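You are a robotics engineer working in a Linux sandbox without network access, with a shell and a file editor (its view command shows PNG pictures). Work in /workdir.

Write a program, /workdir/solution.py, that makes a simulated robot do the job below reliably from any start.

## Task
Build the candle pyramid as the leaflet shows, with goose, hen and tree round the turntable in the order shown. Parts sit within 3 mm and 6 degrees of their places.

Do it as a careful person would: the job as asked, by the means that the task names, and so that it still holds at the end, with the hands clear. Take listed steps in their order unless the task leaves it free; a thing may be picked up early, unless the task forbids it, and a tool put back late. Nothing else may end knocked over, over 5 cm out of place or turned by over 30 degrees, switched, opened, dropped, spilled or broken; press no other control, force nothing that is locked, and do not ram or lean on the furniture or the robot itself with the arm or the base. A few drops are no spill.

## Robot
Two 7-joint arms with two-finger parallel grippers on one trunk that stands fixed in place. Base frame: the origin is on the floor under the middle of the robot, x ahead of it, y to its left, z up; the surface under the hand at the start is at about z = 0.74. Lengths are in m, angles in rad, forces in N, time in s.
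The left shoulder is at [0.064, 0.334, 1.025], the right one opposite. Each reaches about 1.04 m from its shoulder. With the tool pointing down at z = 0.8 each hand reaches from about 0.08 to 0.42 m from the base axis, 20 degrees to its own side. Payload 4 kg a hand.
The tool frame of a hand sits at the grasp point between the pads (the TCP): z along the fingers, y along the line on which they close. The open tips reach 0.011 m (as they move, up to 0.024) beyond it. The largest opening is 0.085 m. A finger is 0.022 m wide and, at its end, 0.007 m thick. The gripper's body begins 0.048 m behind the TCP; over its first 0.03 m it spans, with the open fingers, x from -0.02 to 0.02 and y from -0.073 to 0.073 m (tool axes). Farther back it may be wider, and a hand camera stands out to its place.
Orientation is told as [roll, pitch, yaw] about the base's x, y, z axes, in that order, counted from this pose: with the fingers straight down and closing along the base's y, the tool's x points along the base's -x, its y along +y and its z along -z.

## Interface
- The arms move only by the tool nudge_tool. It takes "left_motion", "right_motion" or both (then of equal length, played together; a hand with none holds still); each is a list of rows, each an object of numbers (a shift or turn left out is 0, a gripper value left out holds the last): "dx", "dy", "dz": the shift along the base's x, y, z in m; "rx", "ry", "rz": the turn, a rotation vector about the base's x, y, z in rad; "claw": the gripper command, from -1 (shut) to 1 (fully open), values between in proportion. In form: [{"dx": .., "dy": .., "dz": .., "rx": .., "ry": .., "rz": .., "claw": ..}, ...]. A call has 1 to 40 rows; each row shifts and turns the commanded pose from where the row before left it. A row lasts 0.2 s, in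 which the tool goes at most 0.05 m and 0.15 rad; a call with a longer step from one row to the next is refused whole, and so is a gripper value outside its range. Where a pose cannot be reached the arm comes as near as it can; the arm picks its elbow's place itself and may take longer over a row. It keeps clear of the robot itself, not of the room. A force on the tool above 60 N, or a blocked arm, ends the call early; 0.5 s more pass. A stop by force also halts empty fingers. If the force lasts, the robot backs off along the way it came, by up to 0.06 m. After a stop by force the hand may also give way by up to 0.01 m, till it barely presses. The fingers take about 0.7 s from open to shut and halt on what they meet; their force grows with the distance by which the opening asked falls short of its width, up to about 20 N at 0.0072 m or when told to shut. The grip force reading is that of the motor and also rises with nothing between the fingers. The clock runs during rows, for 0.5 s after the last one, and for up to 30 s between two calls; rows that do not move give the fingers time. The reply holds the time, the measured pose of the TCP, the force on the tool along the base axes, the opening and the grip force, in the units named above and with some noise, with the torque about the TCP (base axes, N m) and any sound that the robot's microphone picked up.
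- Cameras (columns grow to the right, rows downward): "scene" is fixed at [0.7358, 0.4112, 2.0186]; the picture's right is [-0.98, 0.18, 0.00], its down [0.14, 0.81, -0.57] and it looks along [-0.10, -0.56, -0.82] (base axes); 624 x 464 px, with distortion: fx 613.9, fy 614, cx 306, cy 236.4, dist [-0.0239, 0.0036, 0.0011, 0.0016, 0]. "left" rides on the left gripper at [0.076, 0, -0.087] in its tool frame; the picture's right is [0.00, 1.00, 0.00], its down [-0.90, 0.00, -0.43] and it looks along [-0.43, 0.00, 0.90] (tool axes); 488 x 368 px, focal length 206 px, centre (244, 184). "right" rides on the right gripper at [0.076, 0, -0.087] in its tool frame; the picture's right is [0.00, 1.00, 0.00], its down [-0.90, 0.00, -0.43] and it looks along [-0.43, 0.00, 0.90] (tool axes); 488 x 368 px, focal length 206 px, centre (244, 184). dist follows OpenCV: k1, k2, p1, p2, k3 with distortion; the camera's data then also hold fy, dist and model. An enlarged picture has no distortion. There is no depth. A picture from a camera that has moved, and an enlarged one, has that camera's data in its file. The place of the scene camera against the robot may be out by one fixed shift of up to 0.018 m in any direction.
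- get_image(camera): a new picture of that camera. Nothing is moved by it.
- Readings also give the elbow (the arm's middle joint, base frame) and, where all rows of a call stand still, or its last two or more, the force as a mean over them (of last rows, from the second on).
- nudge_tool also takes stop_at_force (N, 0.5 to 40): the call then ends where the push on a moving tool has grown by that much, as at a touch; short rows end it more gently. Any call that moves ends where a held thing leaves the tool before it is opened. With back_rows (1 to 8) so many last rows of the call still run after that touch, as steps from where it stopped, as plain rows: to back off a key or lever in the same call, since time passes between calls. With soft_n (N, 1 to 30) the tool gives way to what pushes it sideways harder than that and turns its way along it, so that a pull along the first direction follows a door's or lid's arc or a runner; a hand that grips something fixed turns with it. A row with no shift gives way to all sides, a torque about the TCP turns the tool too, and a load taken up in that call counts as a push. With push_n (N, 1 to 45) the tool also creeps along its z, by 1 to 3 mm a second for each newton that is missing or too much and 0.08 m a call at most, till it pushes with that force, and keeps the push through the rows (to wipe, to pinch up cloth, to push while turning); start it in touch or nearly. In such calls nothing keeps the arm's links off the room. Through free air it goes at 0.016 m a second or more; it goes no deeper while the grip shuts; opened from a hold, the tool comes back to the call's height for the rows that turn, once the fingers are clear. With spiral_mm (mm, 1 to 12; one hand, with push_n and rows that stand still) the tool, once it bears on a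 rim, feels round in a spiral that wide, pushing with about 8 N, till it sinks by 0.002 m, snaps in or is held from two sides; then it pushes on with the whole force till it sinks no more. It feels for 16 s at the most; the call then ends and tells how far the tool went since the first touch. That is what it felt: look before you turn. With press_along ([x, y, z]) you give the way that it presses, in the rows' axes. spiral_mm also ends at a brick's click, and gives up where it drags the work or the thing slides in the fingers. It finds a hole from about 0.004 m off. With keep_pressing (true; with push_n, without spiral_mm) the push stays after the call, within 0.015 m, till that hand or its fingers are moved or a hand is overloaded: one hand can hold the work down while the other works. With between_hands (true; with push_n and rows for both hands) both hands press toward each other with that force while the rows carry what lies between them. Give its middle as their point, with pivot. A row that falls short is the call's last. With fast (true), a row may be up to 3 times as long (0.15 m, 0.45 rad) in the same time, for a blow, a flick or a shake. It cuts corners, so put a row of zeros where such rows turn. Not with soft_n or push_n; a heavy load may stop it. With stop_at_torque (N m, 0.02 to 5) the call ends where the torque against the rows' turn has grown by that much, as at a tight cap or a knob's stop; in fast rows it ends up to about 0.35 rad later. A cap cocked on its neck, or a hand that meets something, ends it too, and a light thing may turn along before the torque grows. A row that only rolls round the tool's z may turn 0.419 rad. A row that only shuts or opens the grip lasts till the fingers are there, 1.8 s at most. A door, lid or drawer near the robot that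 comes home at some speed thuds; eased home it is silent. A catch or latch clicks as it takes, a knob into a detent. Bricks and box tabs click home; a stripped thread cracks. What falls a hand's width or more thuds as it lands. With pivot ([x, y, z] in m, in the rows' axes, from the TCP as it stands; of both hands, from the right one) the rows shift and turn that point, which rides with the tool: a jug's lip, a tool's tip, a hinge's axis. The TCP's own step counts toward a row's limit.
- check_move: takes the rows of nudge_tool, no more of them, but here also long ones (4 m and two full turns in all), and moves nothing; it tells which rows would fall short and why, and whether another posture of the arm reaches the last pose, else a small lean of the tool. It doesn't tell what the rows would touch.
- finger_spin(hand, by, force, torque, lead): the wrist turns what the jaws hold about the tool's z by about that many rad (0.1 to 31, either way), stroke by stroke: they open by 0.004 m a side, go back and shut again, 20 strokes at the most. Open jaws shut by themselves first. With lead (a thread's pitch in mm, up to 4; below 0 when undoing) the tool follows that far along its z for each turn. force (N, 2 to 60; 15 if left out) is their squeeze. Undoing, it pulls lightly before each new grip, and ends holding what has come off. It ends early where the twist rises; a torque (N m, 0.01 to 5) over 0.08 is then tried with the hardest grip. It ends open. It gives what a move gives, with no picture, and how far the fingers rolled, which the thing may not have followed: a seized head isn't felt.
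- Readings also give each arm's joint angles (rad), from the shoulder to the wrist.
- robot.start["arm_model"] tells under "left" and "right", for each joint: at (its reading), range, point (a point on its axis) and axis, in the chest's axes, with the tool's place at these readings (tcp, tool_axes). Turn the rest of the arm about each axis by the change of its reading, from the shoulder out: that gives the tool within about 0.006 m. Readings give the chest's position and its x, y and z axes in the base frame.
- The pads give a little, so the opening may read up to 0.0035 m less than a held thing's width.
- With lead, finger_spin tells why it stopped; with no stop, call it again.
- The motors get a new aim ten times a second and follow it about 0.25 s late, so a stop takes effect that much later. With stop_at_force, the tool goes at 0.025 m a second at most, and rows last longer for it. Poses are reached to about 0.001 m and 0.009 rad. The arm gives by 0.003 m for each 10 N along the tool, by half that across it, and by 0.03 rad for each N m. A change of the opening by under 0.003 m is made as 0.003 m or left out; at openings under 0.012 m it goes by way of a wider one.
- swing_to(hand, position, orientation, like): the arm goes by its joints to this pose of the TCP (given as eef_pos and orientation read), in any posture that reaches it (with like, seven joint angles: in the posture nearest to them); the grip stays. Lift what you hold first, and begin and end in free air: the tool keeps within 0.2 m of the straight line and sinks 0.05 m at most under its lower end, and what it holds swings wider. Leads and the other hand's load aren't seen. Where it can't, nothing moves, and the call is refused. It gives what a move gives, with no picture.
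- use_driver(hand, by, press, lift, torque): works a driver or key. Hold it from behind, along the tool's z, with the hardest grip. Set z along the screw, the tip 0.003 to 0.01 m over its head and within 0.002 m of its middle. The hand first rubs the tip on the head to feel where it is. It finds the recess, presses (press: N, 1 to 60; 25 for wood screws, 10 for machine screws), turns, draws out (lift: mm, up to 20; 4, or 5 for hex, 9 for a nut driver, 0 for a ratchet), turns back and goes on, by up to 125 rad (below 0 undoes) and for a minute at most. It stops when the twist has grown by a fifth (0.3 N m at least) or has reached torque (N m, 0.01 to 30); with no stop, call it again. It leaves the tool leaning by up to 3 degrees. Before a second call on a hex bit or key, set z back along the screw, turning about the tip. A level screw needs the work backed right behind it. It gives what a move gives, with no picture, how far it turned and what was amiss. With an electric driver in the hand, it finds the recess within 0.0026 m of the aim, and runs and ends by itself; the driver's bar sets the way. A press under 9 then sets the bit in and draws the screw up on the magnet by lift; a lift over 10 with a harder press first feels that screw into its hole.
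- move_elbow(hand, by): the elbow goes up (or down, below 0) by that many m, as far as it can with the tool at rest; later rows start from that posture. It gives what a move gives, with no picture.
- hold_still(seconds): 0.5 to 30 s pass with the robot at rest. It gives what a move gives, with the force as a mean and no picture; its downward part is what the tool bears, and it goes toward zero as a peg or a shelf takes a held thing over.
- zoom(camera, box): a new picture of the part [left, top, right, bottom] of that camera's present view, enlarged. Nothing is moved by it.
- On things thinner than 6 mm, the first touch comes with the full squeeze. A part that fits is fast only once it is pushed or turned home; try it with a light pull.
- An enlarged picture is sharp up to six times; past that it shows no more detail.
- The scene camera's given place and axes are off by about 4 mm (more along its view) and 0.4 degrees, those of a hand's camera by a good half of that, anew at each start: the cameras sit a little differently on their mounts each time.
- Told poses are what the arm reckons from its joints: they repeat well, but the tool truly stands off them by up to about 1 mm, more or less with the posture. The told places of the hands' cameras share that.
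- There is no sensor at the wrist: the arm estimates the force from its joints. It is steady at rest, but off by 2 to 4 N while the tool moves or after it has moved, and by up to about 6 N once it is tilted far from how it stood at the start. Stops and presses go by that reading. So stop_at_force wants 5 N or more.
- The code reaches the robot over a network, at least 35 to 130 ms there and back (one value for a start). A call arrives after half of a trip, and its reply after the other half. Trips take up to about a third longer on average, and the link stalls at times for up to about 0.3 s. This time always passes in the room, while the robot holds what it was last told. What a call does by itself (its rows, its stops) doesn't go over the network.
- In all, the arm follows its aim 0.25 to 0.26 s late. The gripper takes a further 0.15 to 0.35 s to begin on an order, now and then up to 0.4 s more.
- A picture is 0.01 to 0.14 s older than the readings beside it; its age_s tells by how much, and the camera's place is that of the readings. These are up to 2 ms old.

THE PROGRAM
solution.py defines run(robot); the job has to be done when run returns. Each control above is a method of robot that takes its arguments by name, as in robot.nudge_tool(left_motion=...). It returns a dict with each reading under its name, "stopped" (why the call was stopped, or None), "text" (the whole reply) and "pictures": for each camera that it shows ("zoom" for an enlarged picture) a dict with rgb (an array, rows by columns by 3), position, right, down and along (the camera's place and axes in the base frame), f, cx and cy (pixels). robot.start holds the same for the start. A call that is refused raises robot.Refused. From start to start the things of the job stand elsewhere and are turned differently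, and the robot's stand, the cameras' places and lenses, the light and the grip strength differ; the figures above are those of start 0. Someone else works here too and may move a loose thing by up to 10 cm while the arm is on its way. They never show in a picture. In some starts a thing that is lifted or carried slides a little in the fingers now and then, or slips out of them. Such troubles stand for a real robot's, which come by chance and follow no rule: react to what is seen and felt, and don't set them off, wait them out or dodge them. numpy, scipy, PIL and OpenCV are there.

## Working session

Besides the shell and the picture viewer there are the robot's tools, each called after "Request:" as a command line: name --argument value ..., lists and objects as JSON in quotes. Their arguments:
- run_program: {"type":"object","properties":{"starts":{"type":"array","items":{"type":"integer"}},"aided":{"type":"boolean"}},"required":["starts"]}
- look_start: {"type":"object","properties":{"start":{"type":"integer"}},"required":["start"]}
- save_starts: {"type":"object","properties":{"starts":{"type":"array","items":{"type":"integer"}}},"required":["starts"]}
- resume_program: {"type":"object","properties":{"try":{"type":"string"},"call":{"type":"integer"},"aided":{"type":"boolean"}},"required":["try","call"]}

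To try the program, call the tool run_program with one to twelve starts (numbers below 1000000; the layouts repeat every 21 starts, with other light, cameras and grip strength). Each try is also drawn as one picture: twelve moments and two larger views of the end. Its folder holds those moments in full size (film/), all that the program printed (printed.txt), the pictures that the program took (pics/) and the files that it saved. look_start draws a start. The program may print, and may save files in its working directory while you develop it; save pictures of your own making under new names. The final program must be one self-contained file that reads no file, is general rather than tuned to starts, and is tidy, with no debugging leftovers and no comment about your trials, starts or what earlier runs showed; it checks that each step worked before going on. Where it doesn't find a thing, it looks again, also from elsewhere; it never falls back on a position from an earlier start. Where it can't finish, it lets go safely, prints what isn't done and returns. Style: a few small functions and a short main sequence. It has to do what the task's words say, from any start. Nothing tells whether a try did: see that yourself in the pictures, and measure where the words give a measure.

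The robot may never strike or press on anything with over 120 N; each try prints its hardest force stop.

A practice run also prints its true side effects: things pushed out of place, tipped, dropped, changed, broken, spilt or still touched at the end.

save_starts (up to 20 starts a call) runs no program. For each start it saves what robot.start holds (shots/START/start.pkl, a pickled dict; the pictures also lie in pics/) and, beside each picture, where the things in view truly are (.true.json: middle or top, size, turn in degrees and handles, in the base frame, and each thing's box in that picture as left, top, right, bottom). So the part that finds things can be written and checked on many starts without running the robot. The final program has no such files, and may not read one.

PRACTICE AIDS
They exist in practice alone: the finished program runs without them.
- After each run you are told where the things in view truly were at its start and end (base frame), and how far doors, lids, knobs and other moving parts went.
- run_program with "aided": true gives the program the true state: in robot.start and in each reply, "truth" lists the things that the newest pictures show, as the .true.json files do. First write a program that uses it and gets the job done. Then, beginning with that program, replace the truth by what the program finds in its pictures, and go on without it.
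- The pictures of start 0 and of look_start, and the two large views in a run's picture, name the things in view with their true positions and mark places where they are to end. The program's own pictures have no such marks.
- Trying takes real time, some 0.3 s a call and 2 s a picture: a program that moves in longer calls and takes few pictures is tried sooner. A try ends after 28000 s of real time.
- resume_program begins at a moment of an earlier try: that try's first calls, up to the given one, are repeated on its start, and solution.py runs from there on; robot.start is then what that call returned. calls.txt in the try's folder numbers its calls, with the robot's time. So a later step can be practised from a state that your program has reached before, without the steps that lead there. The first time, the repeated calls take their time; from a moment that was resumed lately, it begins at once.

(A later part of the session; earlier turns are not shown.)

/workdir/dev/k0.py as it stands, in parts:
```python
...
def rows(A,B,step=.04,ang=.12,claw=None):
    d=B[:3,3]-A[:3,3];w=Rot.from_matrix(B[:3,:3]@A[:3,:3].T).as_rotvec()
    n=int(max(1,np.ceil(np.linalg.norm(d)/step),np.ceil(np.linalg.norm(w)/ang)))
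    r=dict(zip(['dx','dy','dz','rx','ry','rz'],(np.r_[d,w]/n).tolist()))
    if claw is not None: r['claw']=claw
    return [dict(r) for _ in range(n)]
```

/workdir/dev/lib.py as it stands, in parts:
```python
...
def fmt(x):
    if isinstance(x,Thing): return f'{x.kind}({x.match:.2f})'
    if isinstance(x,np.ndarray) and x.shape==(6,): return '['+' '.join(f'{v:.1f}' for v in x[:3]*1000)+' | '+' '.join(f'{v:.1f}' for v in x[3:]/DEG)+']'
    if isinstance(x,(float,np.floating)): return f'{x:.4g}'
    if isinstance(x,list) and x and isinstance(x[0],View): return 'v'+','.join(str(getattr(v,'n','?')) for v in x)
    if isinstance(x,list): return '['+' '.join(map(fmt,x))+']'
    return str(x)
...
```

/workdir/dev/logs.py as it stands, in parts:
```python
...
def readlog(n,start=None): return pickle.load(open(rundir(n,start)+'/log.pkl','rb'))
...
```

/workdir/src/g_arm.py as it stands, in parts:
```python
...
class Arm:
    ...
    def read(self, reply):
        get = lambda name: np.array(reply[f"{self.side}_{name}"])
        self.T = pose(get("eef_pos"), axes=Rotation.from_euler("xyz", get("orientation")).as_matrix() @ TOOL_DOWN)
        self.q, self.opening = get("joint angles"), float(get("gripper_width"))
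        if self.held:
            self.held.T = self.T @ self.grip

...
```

Request:
run_program --starts '[32,35,37]'

```text
start 32: the program ran to its end; ended at 167 s after 83 calls; force stops 0; side effects: none; picture: runs/017_start32/film.png
truly, at the start (base frame, m): pyramid base middle [0.651, -0.438, 0.764], turned -135.0 degrees; turned column middle [0.795, -0.175, 0.82], turned -121.0 degrees; pyramid candle middle [0.744, -0.144, 0.791], turned -121.0 degrees; turned column middle [0.767, -0.223, 0.82], turned -121.0 degrees; pyramid candle middle [0.715, -0.192, 0.791], turned -121.0 degrees; turned column middle [0.738, -0.27, 0.82], turned -121.0 degrees; pyramid candle middle [0.687, -0.239, 0.791], turned -121.0 degrees; pyramid turntable middle [0.96, 0.02, 0.819], turned -146.0 degrees; wooden goose middle [0.501, -0.35, 0.765], turned -13.0 degrees; wooden hen middle [0.571, -0.285, 0.759], turned 146.0 degrees; wooden apple tree middle [0.322, -0.663, 0.765], turned -97.0 degrees; pyramid yoke middle [0.982, -0.473, 0.746], turned 116.0 degrees; vane hub middle [0.333, -0.549, 0.767], turned -153.0 degrees; pyramid vane middle [0.393, -0.427, 0.751], turned 8.0 degrees; pyramid vane middle [0.455, -0.6, 0.759], turned -60.0 degrees; pyramid vane middle [0.308, -0.849, 0.751], turned -60.0 degrees
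truly, at the end (base frame, m): pyramid base middle [0.651, -0.438, 0.764], turned -135.0 degrees; turned column middle [0.795, -0.175, 0.82], turned -121.0 degrees; pyramid candle middle [0.744, -0.144, 0.791], turned -121.0 degrees; turned column middle [0.767, -0.223, 0.82], turned -121.0 degrees; pyramid candle middle [0.715, -0.192, 0.791], turned -121.0 degrees; turned column middle [0.738, -0.27, 0.82], turned -121.0 degrees; pyramid candle middle [0.687, -0.239, 0.791], turned -121.0 degrees; pyramid turntable middle [0.96, 0.02, 0.819], turned -146.0 degrees; wooden goose middle [0.501, -0.35, 0.765], turned -13.0 degrees; wooden hen middle [0.571, -0.285, 0.759], turned 146.0 degrees; wooden apple tree middle [0.322, -0.663, 0.765], turned -97.0 degrees; pyramid yoke middle [0.982, -0.473, 0.746], turned 116.0 degrees; vane hub middle [0.333, -0.549, 0.767], turned -153.0 degrees; pyramid vane middle [0.393, -0.427, 0.751], turned 8.0 degrees; pyramid vane middle [0.455, -0.6, 0.759], turned -60.0 degrees; pyramid vane middle [0.308, -0.849, 0.751], turned -60.0 degrees
Traceback (most recent call last):
  File "/workdir/src/j_rig.py", line 89, in stride
    stopped = self.call("swing_to", hand=arm.side, position=T[:3, 3].tolist(), orientation=angles.tolist(),
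              ~~~~~~~~~^^^^^^^^^^^^^^^^^^^^^^^^^^^^^^^^^^^^^^^^^^^^^^^^^^^^^^^^^^^^^^^^^^^^^^^^^^^^^^^^^^^^
  File "/workdir/src/j_rig.py", line 27, in call
    raise Refusal(f"{control} was refused: {refusal}") from None
<run_path>.Refusal: swing_to was refused: it found no way there; nothing moved

During handling of the above exception, another exception occurred:

Traceback (most recent call last):
  File "solution.py", line 15, in run
    survey(rig);rig.note('surveyed',missing(rig))
    ~~~~~~^^^^^
  File "/workdir/src/l_survey.py", line 169, in survey
    search(rig, views, spots(rig, wide) or [centre], 0.3)
    ~~~~~~^^^^^^^^^^^^^^^^^^^^^^^^^^^^^^^^^^^^^^^^^^^^^^^
  File "/workdir/src/l_survey.py", line 115, in search
    views = views + inspect(rig, places, sides)
                    ~~~~~~~^^^^^^^^^^^^^^^^^^^^
  File "/workdir/src/l_survey.py", line 29, in inspect
    if look_from(rig, arm, place, side):
       ~~~~~~~~~^^^^^^^^^^^^^^^^^^^^^^^
  File "/workdir/src/l_survey.py", line 19, in look_from
    return rig.travel(arm, np.vstack(tools), np.repeat(abs(options) @ [0.02, 0.03, 5], len(tools[0])))
           ~~~~~~~~~~^^^^^^^^^^^^^^^^^^^^^^^^^^^^^^^^^^^^^^^^^^^^^^^^^^^^^^^^^^^^^^^^^^^^^^^^^^^^^^^^^
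  File "/workdir/src/j_rig.py", line 181, in travel
    self.swing(arm, path)
    ~~~~~~~~~~^^^^^^^^^^^
  File "/workdir/src/j_rig.py", line 79, in swing
    self.stride(arm, start, goal)
    ~~~~~~~~~~~^^^^^^^^^^^^^^^^^^
  File "/workdir/src/j_rig.py", line 95, in stride
    self.stride(arm, start, (start + goal) / 2)
    ~~~~~~~~~~~^^^^^^^^^^^^^^^^^^^^^^^^^^^^^^^^
  File "/workdir/src/j_rig.py", line 96, in stride
    return self.stride(arm, (start + goal) / 2, goal)
           ~~~~~~~~~~~^^^^^^^^^^^^^^^^^^^^^^^^^^^^^^^
  File "/workdir/src/j_rig.py", line 99, in stride
    raise Trouble(f"the {arm.side} arm was stopped on its way: {stopped}")
<run_path>.Trouble: the left arm was stopped on its way: it fell short

start 35: the program ran to its end; ended at 1186 s after 800 calls; force stops 0; side effects: pyr vane is still touched; picture: runs/017_start35/film.png
truly, at the start (base frame, m): pyramid base middle [0.401, 0.62, 0.764], turned -48.0 degrees; turned column middle [0.17, 0.815, 0.82], turned -48.0 degrees; pyramid candle middle [0.126, 0.775, 0.791], turned -48.0 degrees; turned column middle [0.207, 0.774, 0.82], turned -48.0 degrees; pyramid candle middle [0.163, 0.734, 0.791], turned -48.0 degrees; turned column middle [0.244, 0.734, 0.82], turned -48.0 degrees; pyramid candle middle [0.2, 0.693, 0.791], turned -48.0 degrees; pyramid turntable middle [0.104, 0.983, 0.82], turned -113.0 degrees; wooden goose middle [0.279, 0.486, 0.765], turned 37.0 degrees; wooden hen middle [0.523, 0.344, 0.759], turned 114.0 degrees; wooden apple tree middle [0.577, 0.266, 0.765], turned -104.0 degrees; pyramid yoke middle [0.334, 0.893, 0.75], turned 140.0 degrees; vane hub middle [0.66, 0.198, 0.767], turned 158.0 degrees; pyramid vane middle [0.529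, 0.514, 0.772], turned 46.0 degrees; pyramid vane middle [0.569, 0.476, 0.772], turned 46.0 degrees; pyramid vane middle [0.784, 0.373, 0.751], turned -112.0 degrees
truly, at the end (base frame, m): pyramid base middle [0.401, 0.62, 0.764], turned -48.0 degrees; turned column middle [0.456, 0.669, 0.837], turned -112.0 degrees; pyramid candle middle [0.331, 0.558, 0.809], turned -89.0 degrees; turned column middle [0.416, 0.547, 0.837], turned 160.0 degrees; pyramid candle middle [0.382, 0.712, 0.809], turned 11.0 degrees; turned column middle [0.331, 0.643, 0.837], turned 102.0 degrees; pyramid candle middle [0.491, 0.59, 0.809], turned -76.0 degrees; pyramid turntable middle [0.401, 0.62, 0.853], turned -60.0 degrees; wooden goose middle [0.43, 0.602, 0.818], turned 59.0 degrees; wooden hen middle [0.404, 0.655, 0.812], turned -179.0 degrees; wooden apple tree middle [0.372, 0.604, 0.818], turned 26.0 degrees; pyramid yoke middle [0.383, 0.626, 0.895], turned 72.0 degrees; vane hub middle [0.402, 0.619, 0.946], turned -70.0 degrees; pyramid vane middle [0.448, 0.675, 0.946], turned 50.0 degrees; pyramid vane middle [0.355, 0.564, 0.943], turned -130.0 degrees; pyramid vane middle [0.426, 0.551, 0.94], turned -70.0 degrees
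Setback: the right arm was stopped on its way: it fell short.
Setback: the right arm was stopped on its way: it fell short.
Setback: the right arm was stopped on its way: it fell short.
Setback: the right arm was stopped on its way: it fell short.
Setback: the right arm was stopped on its way: it fell short.
Setback: no place was found to pass the vane from hand to hand.
cut short; undone ['vane']

start 37: the program ran to its end; ended at 1276 s after 884 calls; force stops 1, the hardest at 60 N; side effects: none; picture: runs/017_start37/film.png
truly, at the start (base frame, m): pyramid base middle [0.473, 0.721, 0.764], turned -133.0 degrees; turned column middle [0.245, 0.712, 0.82], turned -53.0 degrees; pyramid candle middle [0.197, 0.676, 0.791], turned -53.0 degrees; turned column middle [0.278, 0.668, 0.82], turned -53.0 degrees; pyramid candle middle [0.23, 0.632, 0.791], turned -53.0 degrees; turned column middle [0.311, 0.624, 0.82], turned -53.0 degrees; pyramid candle middle [0.263, 0.588, 0.791], turned -53.0 degrees; pyramid turntable middle [0.049, 0.837, 0.819], turned -18.0 degrees; wooden goose middle [0.435, 0.488, 0.765], turned 69.0 degrees; wooden hen middle [0.651, 0.236, 0.759], turned 132.0 degrees; wooden apple tree middle [0.394, 0.52, 0.765], turned -152.0 degrees; pyramid yoke middle [0.326, 0.917, 0.751], turned 54.0 degrees; vane hub middle [0.705, 0.184, 0.767], turned -95.0 degrees; pyramid vane middle [0.692, 0.612, 0.751], turned -100.0 degrees; pyramid vane middle [0.633, 0.506, 0.772], turned 54.0 degrees; pyramid vane middle [0.651, 0.365, 0.751], turned 106.0 degrees
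truly, at the end (base frame, m): pyramid base middle [0.473, 0.721, 0.764], turned -133.0 degrees; turned column middle [0.402, 0.7, 0.837], turned -34.0 degrees; pyramid candle middle [0.405, 0.785, 0.809], turned -58.0 degrees; turned column middle [0.49, 0.793, 0.837], turned -31.0 degrees; pyramid candle middle [0.564, 0.748, 0.809], turned -54.0 degrees; turned column middle [0.527, 0.67, 0.837], turned 73.0 degrees; pyramid candle middle [0.451, 0.629, 0.809], turned -88.0 degrees; pyramid turntable middle [0.473, 0.72, 0.853], turned -89.0 degrees; wooden goose middle [0.489, 0.691, 0.818], turned 32.0 degrees; wooden hen middle [0.491, 0.749, 0.812], turned 151.0 degrees; wooden apple tree middle [0.439, 0.719, 0.818], turned -112.0 degrees; pyramid yoke middle [0.455, 0.716, 0.895], turned 107.0 degrees; vane hub middle [0.474, 0.721, 0.946], turned -166.0 degrees; pyramid vane middle [0.452, 0.652, 0.946], turned -109.0 degrees; pyramid vane middle [0.494, 0.79, 0.944], turned 74.0 degrees; pyramid vane middle [0.404, 0.703, 0.948], turned -166.0 degrees
Setback: the left hand did not get its hold on the vane.
Setback: no way was found to bring a goose to its place.
Setback: no way was found to bring a goose to its place.
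Setback: no way was found to bring a goose to its place.
Setback: no way was found to bring a goose to its place.
Setback: the right arm was stopped on its way: it fell short.
cut short; undone ['goose', 'hen', 'vane']
```

```bash
cd /workdir; export OPENBLAS_NUM_THREADS=1; cat > dev/c.py <<'E'
"""calls with their replies: python3 dev/c.py run start from to"""
exec(open('/workdir/dev/logs.py').read())
run,start,a,b=map(int,sys.argv[1:5]);st,log=readlog(run,start);arms={s:Arm(st,s) for s in('left','right')}
for i,(n,k,r,_,_) in enumerate(log[:b],1):
    if i<a or n=='zoom': continue
    h=k.get('hand') or next(x for x in k if x.endswith('motion')).split('_')[0]
    s=f'{i} {n[:5]} {h[0]} '
    if n=='swing_to': s+=f"like {np.round(k['like'],2)} "
    else: rows=k[h+'_motion'];s+=f"{len(rows)} rows {fmt(np.sum([[x.get(c,0) for c in('dx','dy','dz','rx','ry','rz')] for x in rows],0))} "+str({x:v for x,v in k.items() if 'motion' not in x} or '')+(f"claw {(rows[0]['claw']+1)/2*85:.0f} " if 'claw' in rows[0] else '')
    if 'refused' in r: s+='REFUSED '+r['refused'][:60]
    else: s+=f"-> q {np.round(r[h+'_joint angles'],2)} p {np.round(r[h+'_eef_pos'],3)} w {r[h+'_gripper_width']*1000:.1f} F {np.round(r[h+'_force'])} {r['stopped'] or ''}"
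    print(s)
    if len(sys.argv)>5 and 'text' in r: print('     ',[l for l in r['text'].split('\n') if not l.startswith(('left_','right_','chest','clock'))])
E
python3 dev/c.py 17 32 60 90 1 | cut -c1-330
```

```text
62 swing r like [-0.74  0.64  0.58  0.99 -0.66  1.35 -1.47] -> q [-0.74  0.64  0.59  0.99 -0.67  1.35 -1.46] p [ 0.474 -0.834  1.085] w 85.3 F [ 2. -0.  1.] 
      []
65 swing r like [-1.02  0.31  1.13  1.81 -0.76  1.6  -1.35] -> q [-1.03  0.31  1.1   1.81 -0.76  1.6  -1.36] p [ 0.122 -0.685  1.055] w 85.3 F [ 1. -1.  1.] 
      []
75 swing l like [ 0.29  0.5  -0.23  1.3  -0.11  1.14  0.72] -> q [ 0.28  0.5  -0.24  1.3  -0.1   1.14  0.72] p [0.546 0.034 1.034] w 85.3 F [ 2. -2. -2.] 
      []
76 swing l like [ 0.9   0.87 -0.5   0.9  -0.21  0.97  0.57] -> q [ 0.9   0.86 -0.5   0.91 -0.2   0.96  0.56] p [ 0.248 -0.399  1.03 ] w 85.3 F [ 3. -2. -1.] 
      []
78 swing l like [ 0.93  0.23 -0.39  0.94  0.18  1.14  0.24] -> q [ 0.94  0.23 -0.38  0.94  0.18  1.13  0.24] p [ 0.29  -0.234  1.358] w 85.3 F [ 3. -2. -3.] 
      []
79 swing l like [ 1.67  0.46 -0.67  0.87  0.85  1.42 -0.28] REFUSED it found no way there; nothing moved
80 swing l like [ 1.3   0.34 -0.53  0.9   0.51  1.28 -0.02] REFUSED it found no way there; nothing moved
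81 swing l like [ 1.12  0.29 -0.46  0.92  0.35  1.21  0.11] -> q [ 1.11  0.29 -0.46  0.92  0.35  1.2   0.11] p [ 0.202 -0.268  1.328] w 85.3 F [ 4. -3. -3.] 
      []
82 swing l like [ 1.3   0.34 -0.53  0.9   0.51  1.28 -0.02] REFUSED it found no way there; nothing moved
83 nudge l 5 rows [-90.2 -19.7 -23.8 | 3.3 -1.5 -4.3] -> q [ 1.03  0.4  -0.97  0.9   0.75  1.34 -0.11] p [ 0.142 -0.281  1.312] w 85.3 F [ 3. -2. -1.] 
      ["left hand out of reach, approached as far as the arm can: row 4 (row 4: the arm would meet the robot's body; short by 0.012 m and 0.017 rad)", "left joints allow a turn about the tool's z of: [3.316, 0.0]"]
```

```bash
cd /workdir; for s in 35 37; do echo == $s; grep -nE "trouble|refused|surveyed|review|doubted" runs/017_start$s/notes.txt | cut -c1-150 | awk '{ if ($4=="refused") {n++; next} if (n) printf "(%d refused) ", n; n=0; print }' | head -50; done
```

```text
== 35
(2 refused) 39:113 t=175 c=156 surveyed []
(13 refused) 361:562 t=829 c=334 trouble the right arm was stopped on its way: it fell short
364:573 t=841 c=337 review v280,281,282,283,284,285,286,287 []
(6 refused) 372:582 t=856 c=338 trouble the right arm was stopped on its way: it fell short
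375:592 t=866 c=339 review v288,289,290,291,292,293,294,295 []
(6 refused) 383:601 t=880 c=341 trouble the right arm was stopped on its way: it fell short
386:611 t=887 c=342 review v296,297,298,299,300,301,302,303 []
(6 refused) 394:620 t=903 c=343 trouble the right arm was stopped on its way: it fell short
397:630 t=910 c=344 review v304,305,306,307,308,309,310,311 []
(5 refused) 404:639 t=924 c=345 trouble the right arm was stopped on its way: it fell short
407:649 t=931 c=346 review v312,313,314,315,316,317,318,319 []
(8 refused) 500:800 t=1186 c=386 trouble no place was found to pass the vane from hand to hand
== 37
(1 refused) 29:83 t=105 c=107 surveyed []
(27 refused) 480:733 t=1013 c=292 trouble the left hand did not get its hold on the vane
(1 refused) 486:743 t=1024 c=295 doubted goose(0.88) (np.float64(0.5654761904761905), np.float64(0.3630952380952381)) goose(0.45) [1.1 -0.1 -0.6 | 1.9 -1.7 0.3]
487:743 t=1024 c=295 doubted tree(0.91) (np.float64(0.3581081081081081), np.float64(0.5608108108108109)) tree(0.85) [-1.4 -1.2 -2.1 | 2.4 0.6 -0.5]
488:743 t=1024 c=295 doubted vane(0.91) (np.float64(0.5454545454545454), np.float64(0.4049586776859504)) vane(0.89) [0.5 -0.3 -1.1 | -1.6 -0.2 0.0]
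489:743 t=1024 c=295 doubted vane(0.84) (np.float64(0.1902439024390244), np.float64(0.751219512195122)) vane(0.31) [0.7 0.4 0.5 | 0.3 3.3 -1.0]
490:743 t=1024 c=295 doubted vane(0.82) (np.float64(0.32669322709163345), np.float64(0.6254980079681275)) vane(0.24) [0.1 0.2 0.0 | -0.8 0.4 -0.5]
496:760 t=1060 c=301 review v352,353,354,355,356,357,358 []
498:760 t=1060 c=301 trouble no way was found to bring a goose to its place
501:768 t=1067 c=303 doubted tree(0.91) (np.float64(0.35135135135135137), np.float64(0.5675675675675675)) tree(0.85) [-1.4 -1.2 -2.1 | 2.4 0.5 -0.5]
502:768 t=1067 c=303 doubted vane(0.76) (np.float64(0.5247933884297521), np.float64(0.4256198347107438)) vane(0.90) [0.6 -0.1 -0.9 | -1.6 -0.1 0.0]
503:768 t=1067 c=303 review v359,360,361,362,363,364 [goose vane]
516:782 t=1097 c=311 trouble no way was found to bring a goose to its place
519:790 t=1106 c=312 doubted hen(0.85) (np.float64(0.5510204081632653), np.float64(0.3673469387755102)) hen(0.45) [-1.9 -0.3 0.0 | 0.6 1.5 -1.0]
520:790 t=1106 c=313 doubted tree(0.91) (np.float64(0.32432432432432434), np.float64(0.5945945945945946)) tree(0.84) [-1.4 -1.2 -2.1 | 2.4 0.5 -0.5]
521:790 t=1106 c=313 doubted vane(0.76) (np.float64(0.5413223140495868), np.float64(0.4090909090909091)) vane(0.90) [0.6 -0.1 -0.9 | -1.6 -0.1 0.0]
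(1 refused) 525:803 t=1132 c=317 review v378,379,380,381,382 [goose]
529:817 t=1161 c=321 trouble no way was found to bring a goose to its place
532:825 t=1166 c=322 doubted tree(0.91) (np.float64(0.32432432432432434), np.float64(0.5945945945945946)) tree(0.83) [-1.4 -1.2 -2.1 | 2.4 0.5 -0.5]
533:825 t=1166 c=323 doubted vane(0.76) (np.float64(0.5413223140495868), np.float64(0.4090909090909091)) vane(0.90) [0.6 -0.2 -0.9 | -1.6 -0.2 0.0]
534:825 t=1166 c=323 review v388,389,390,391,392,393 [hen goose]
(1 refused) 539:838 t=1193 c=327 trouble no way was found to bring a goose to its place
542:846 t=1198 c=328 doubted tree(0.91) (np.float64(0.35135135135135137), np.float64(0.5675675675675675)) tree(0.84) [-1.4 -1.2 -2.1 | 2.4 0.5 -0.5]
543:846 t=1198 c=329 doubted vane(0.76) (np.float64(0.5330578512396694), np.float64(0.41735537190082644)) vane(0.90) [0.6 -0.1 -1.0 | -1.6 -0.1 -0.0]
544:846 t=1198 c=329 review v399,400,401,402,403,404 [hen goose]
(6 refused) 556:884 t=1276 c=344 trouble the right arm was stopped on its way: it fell short
```

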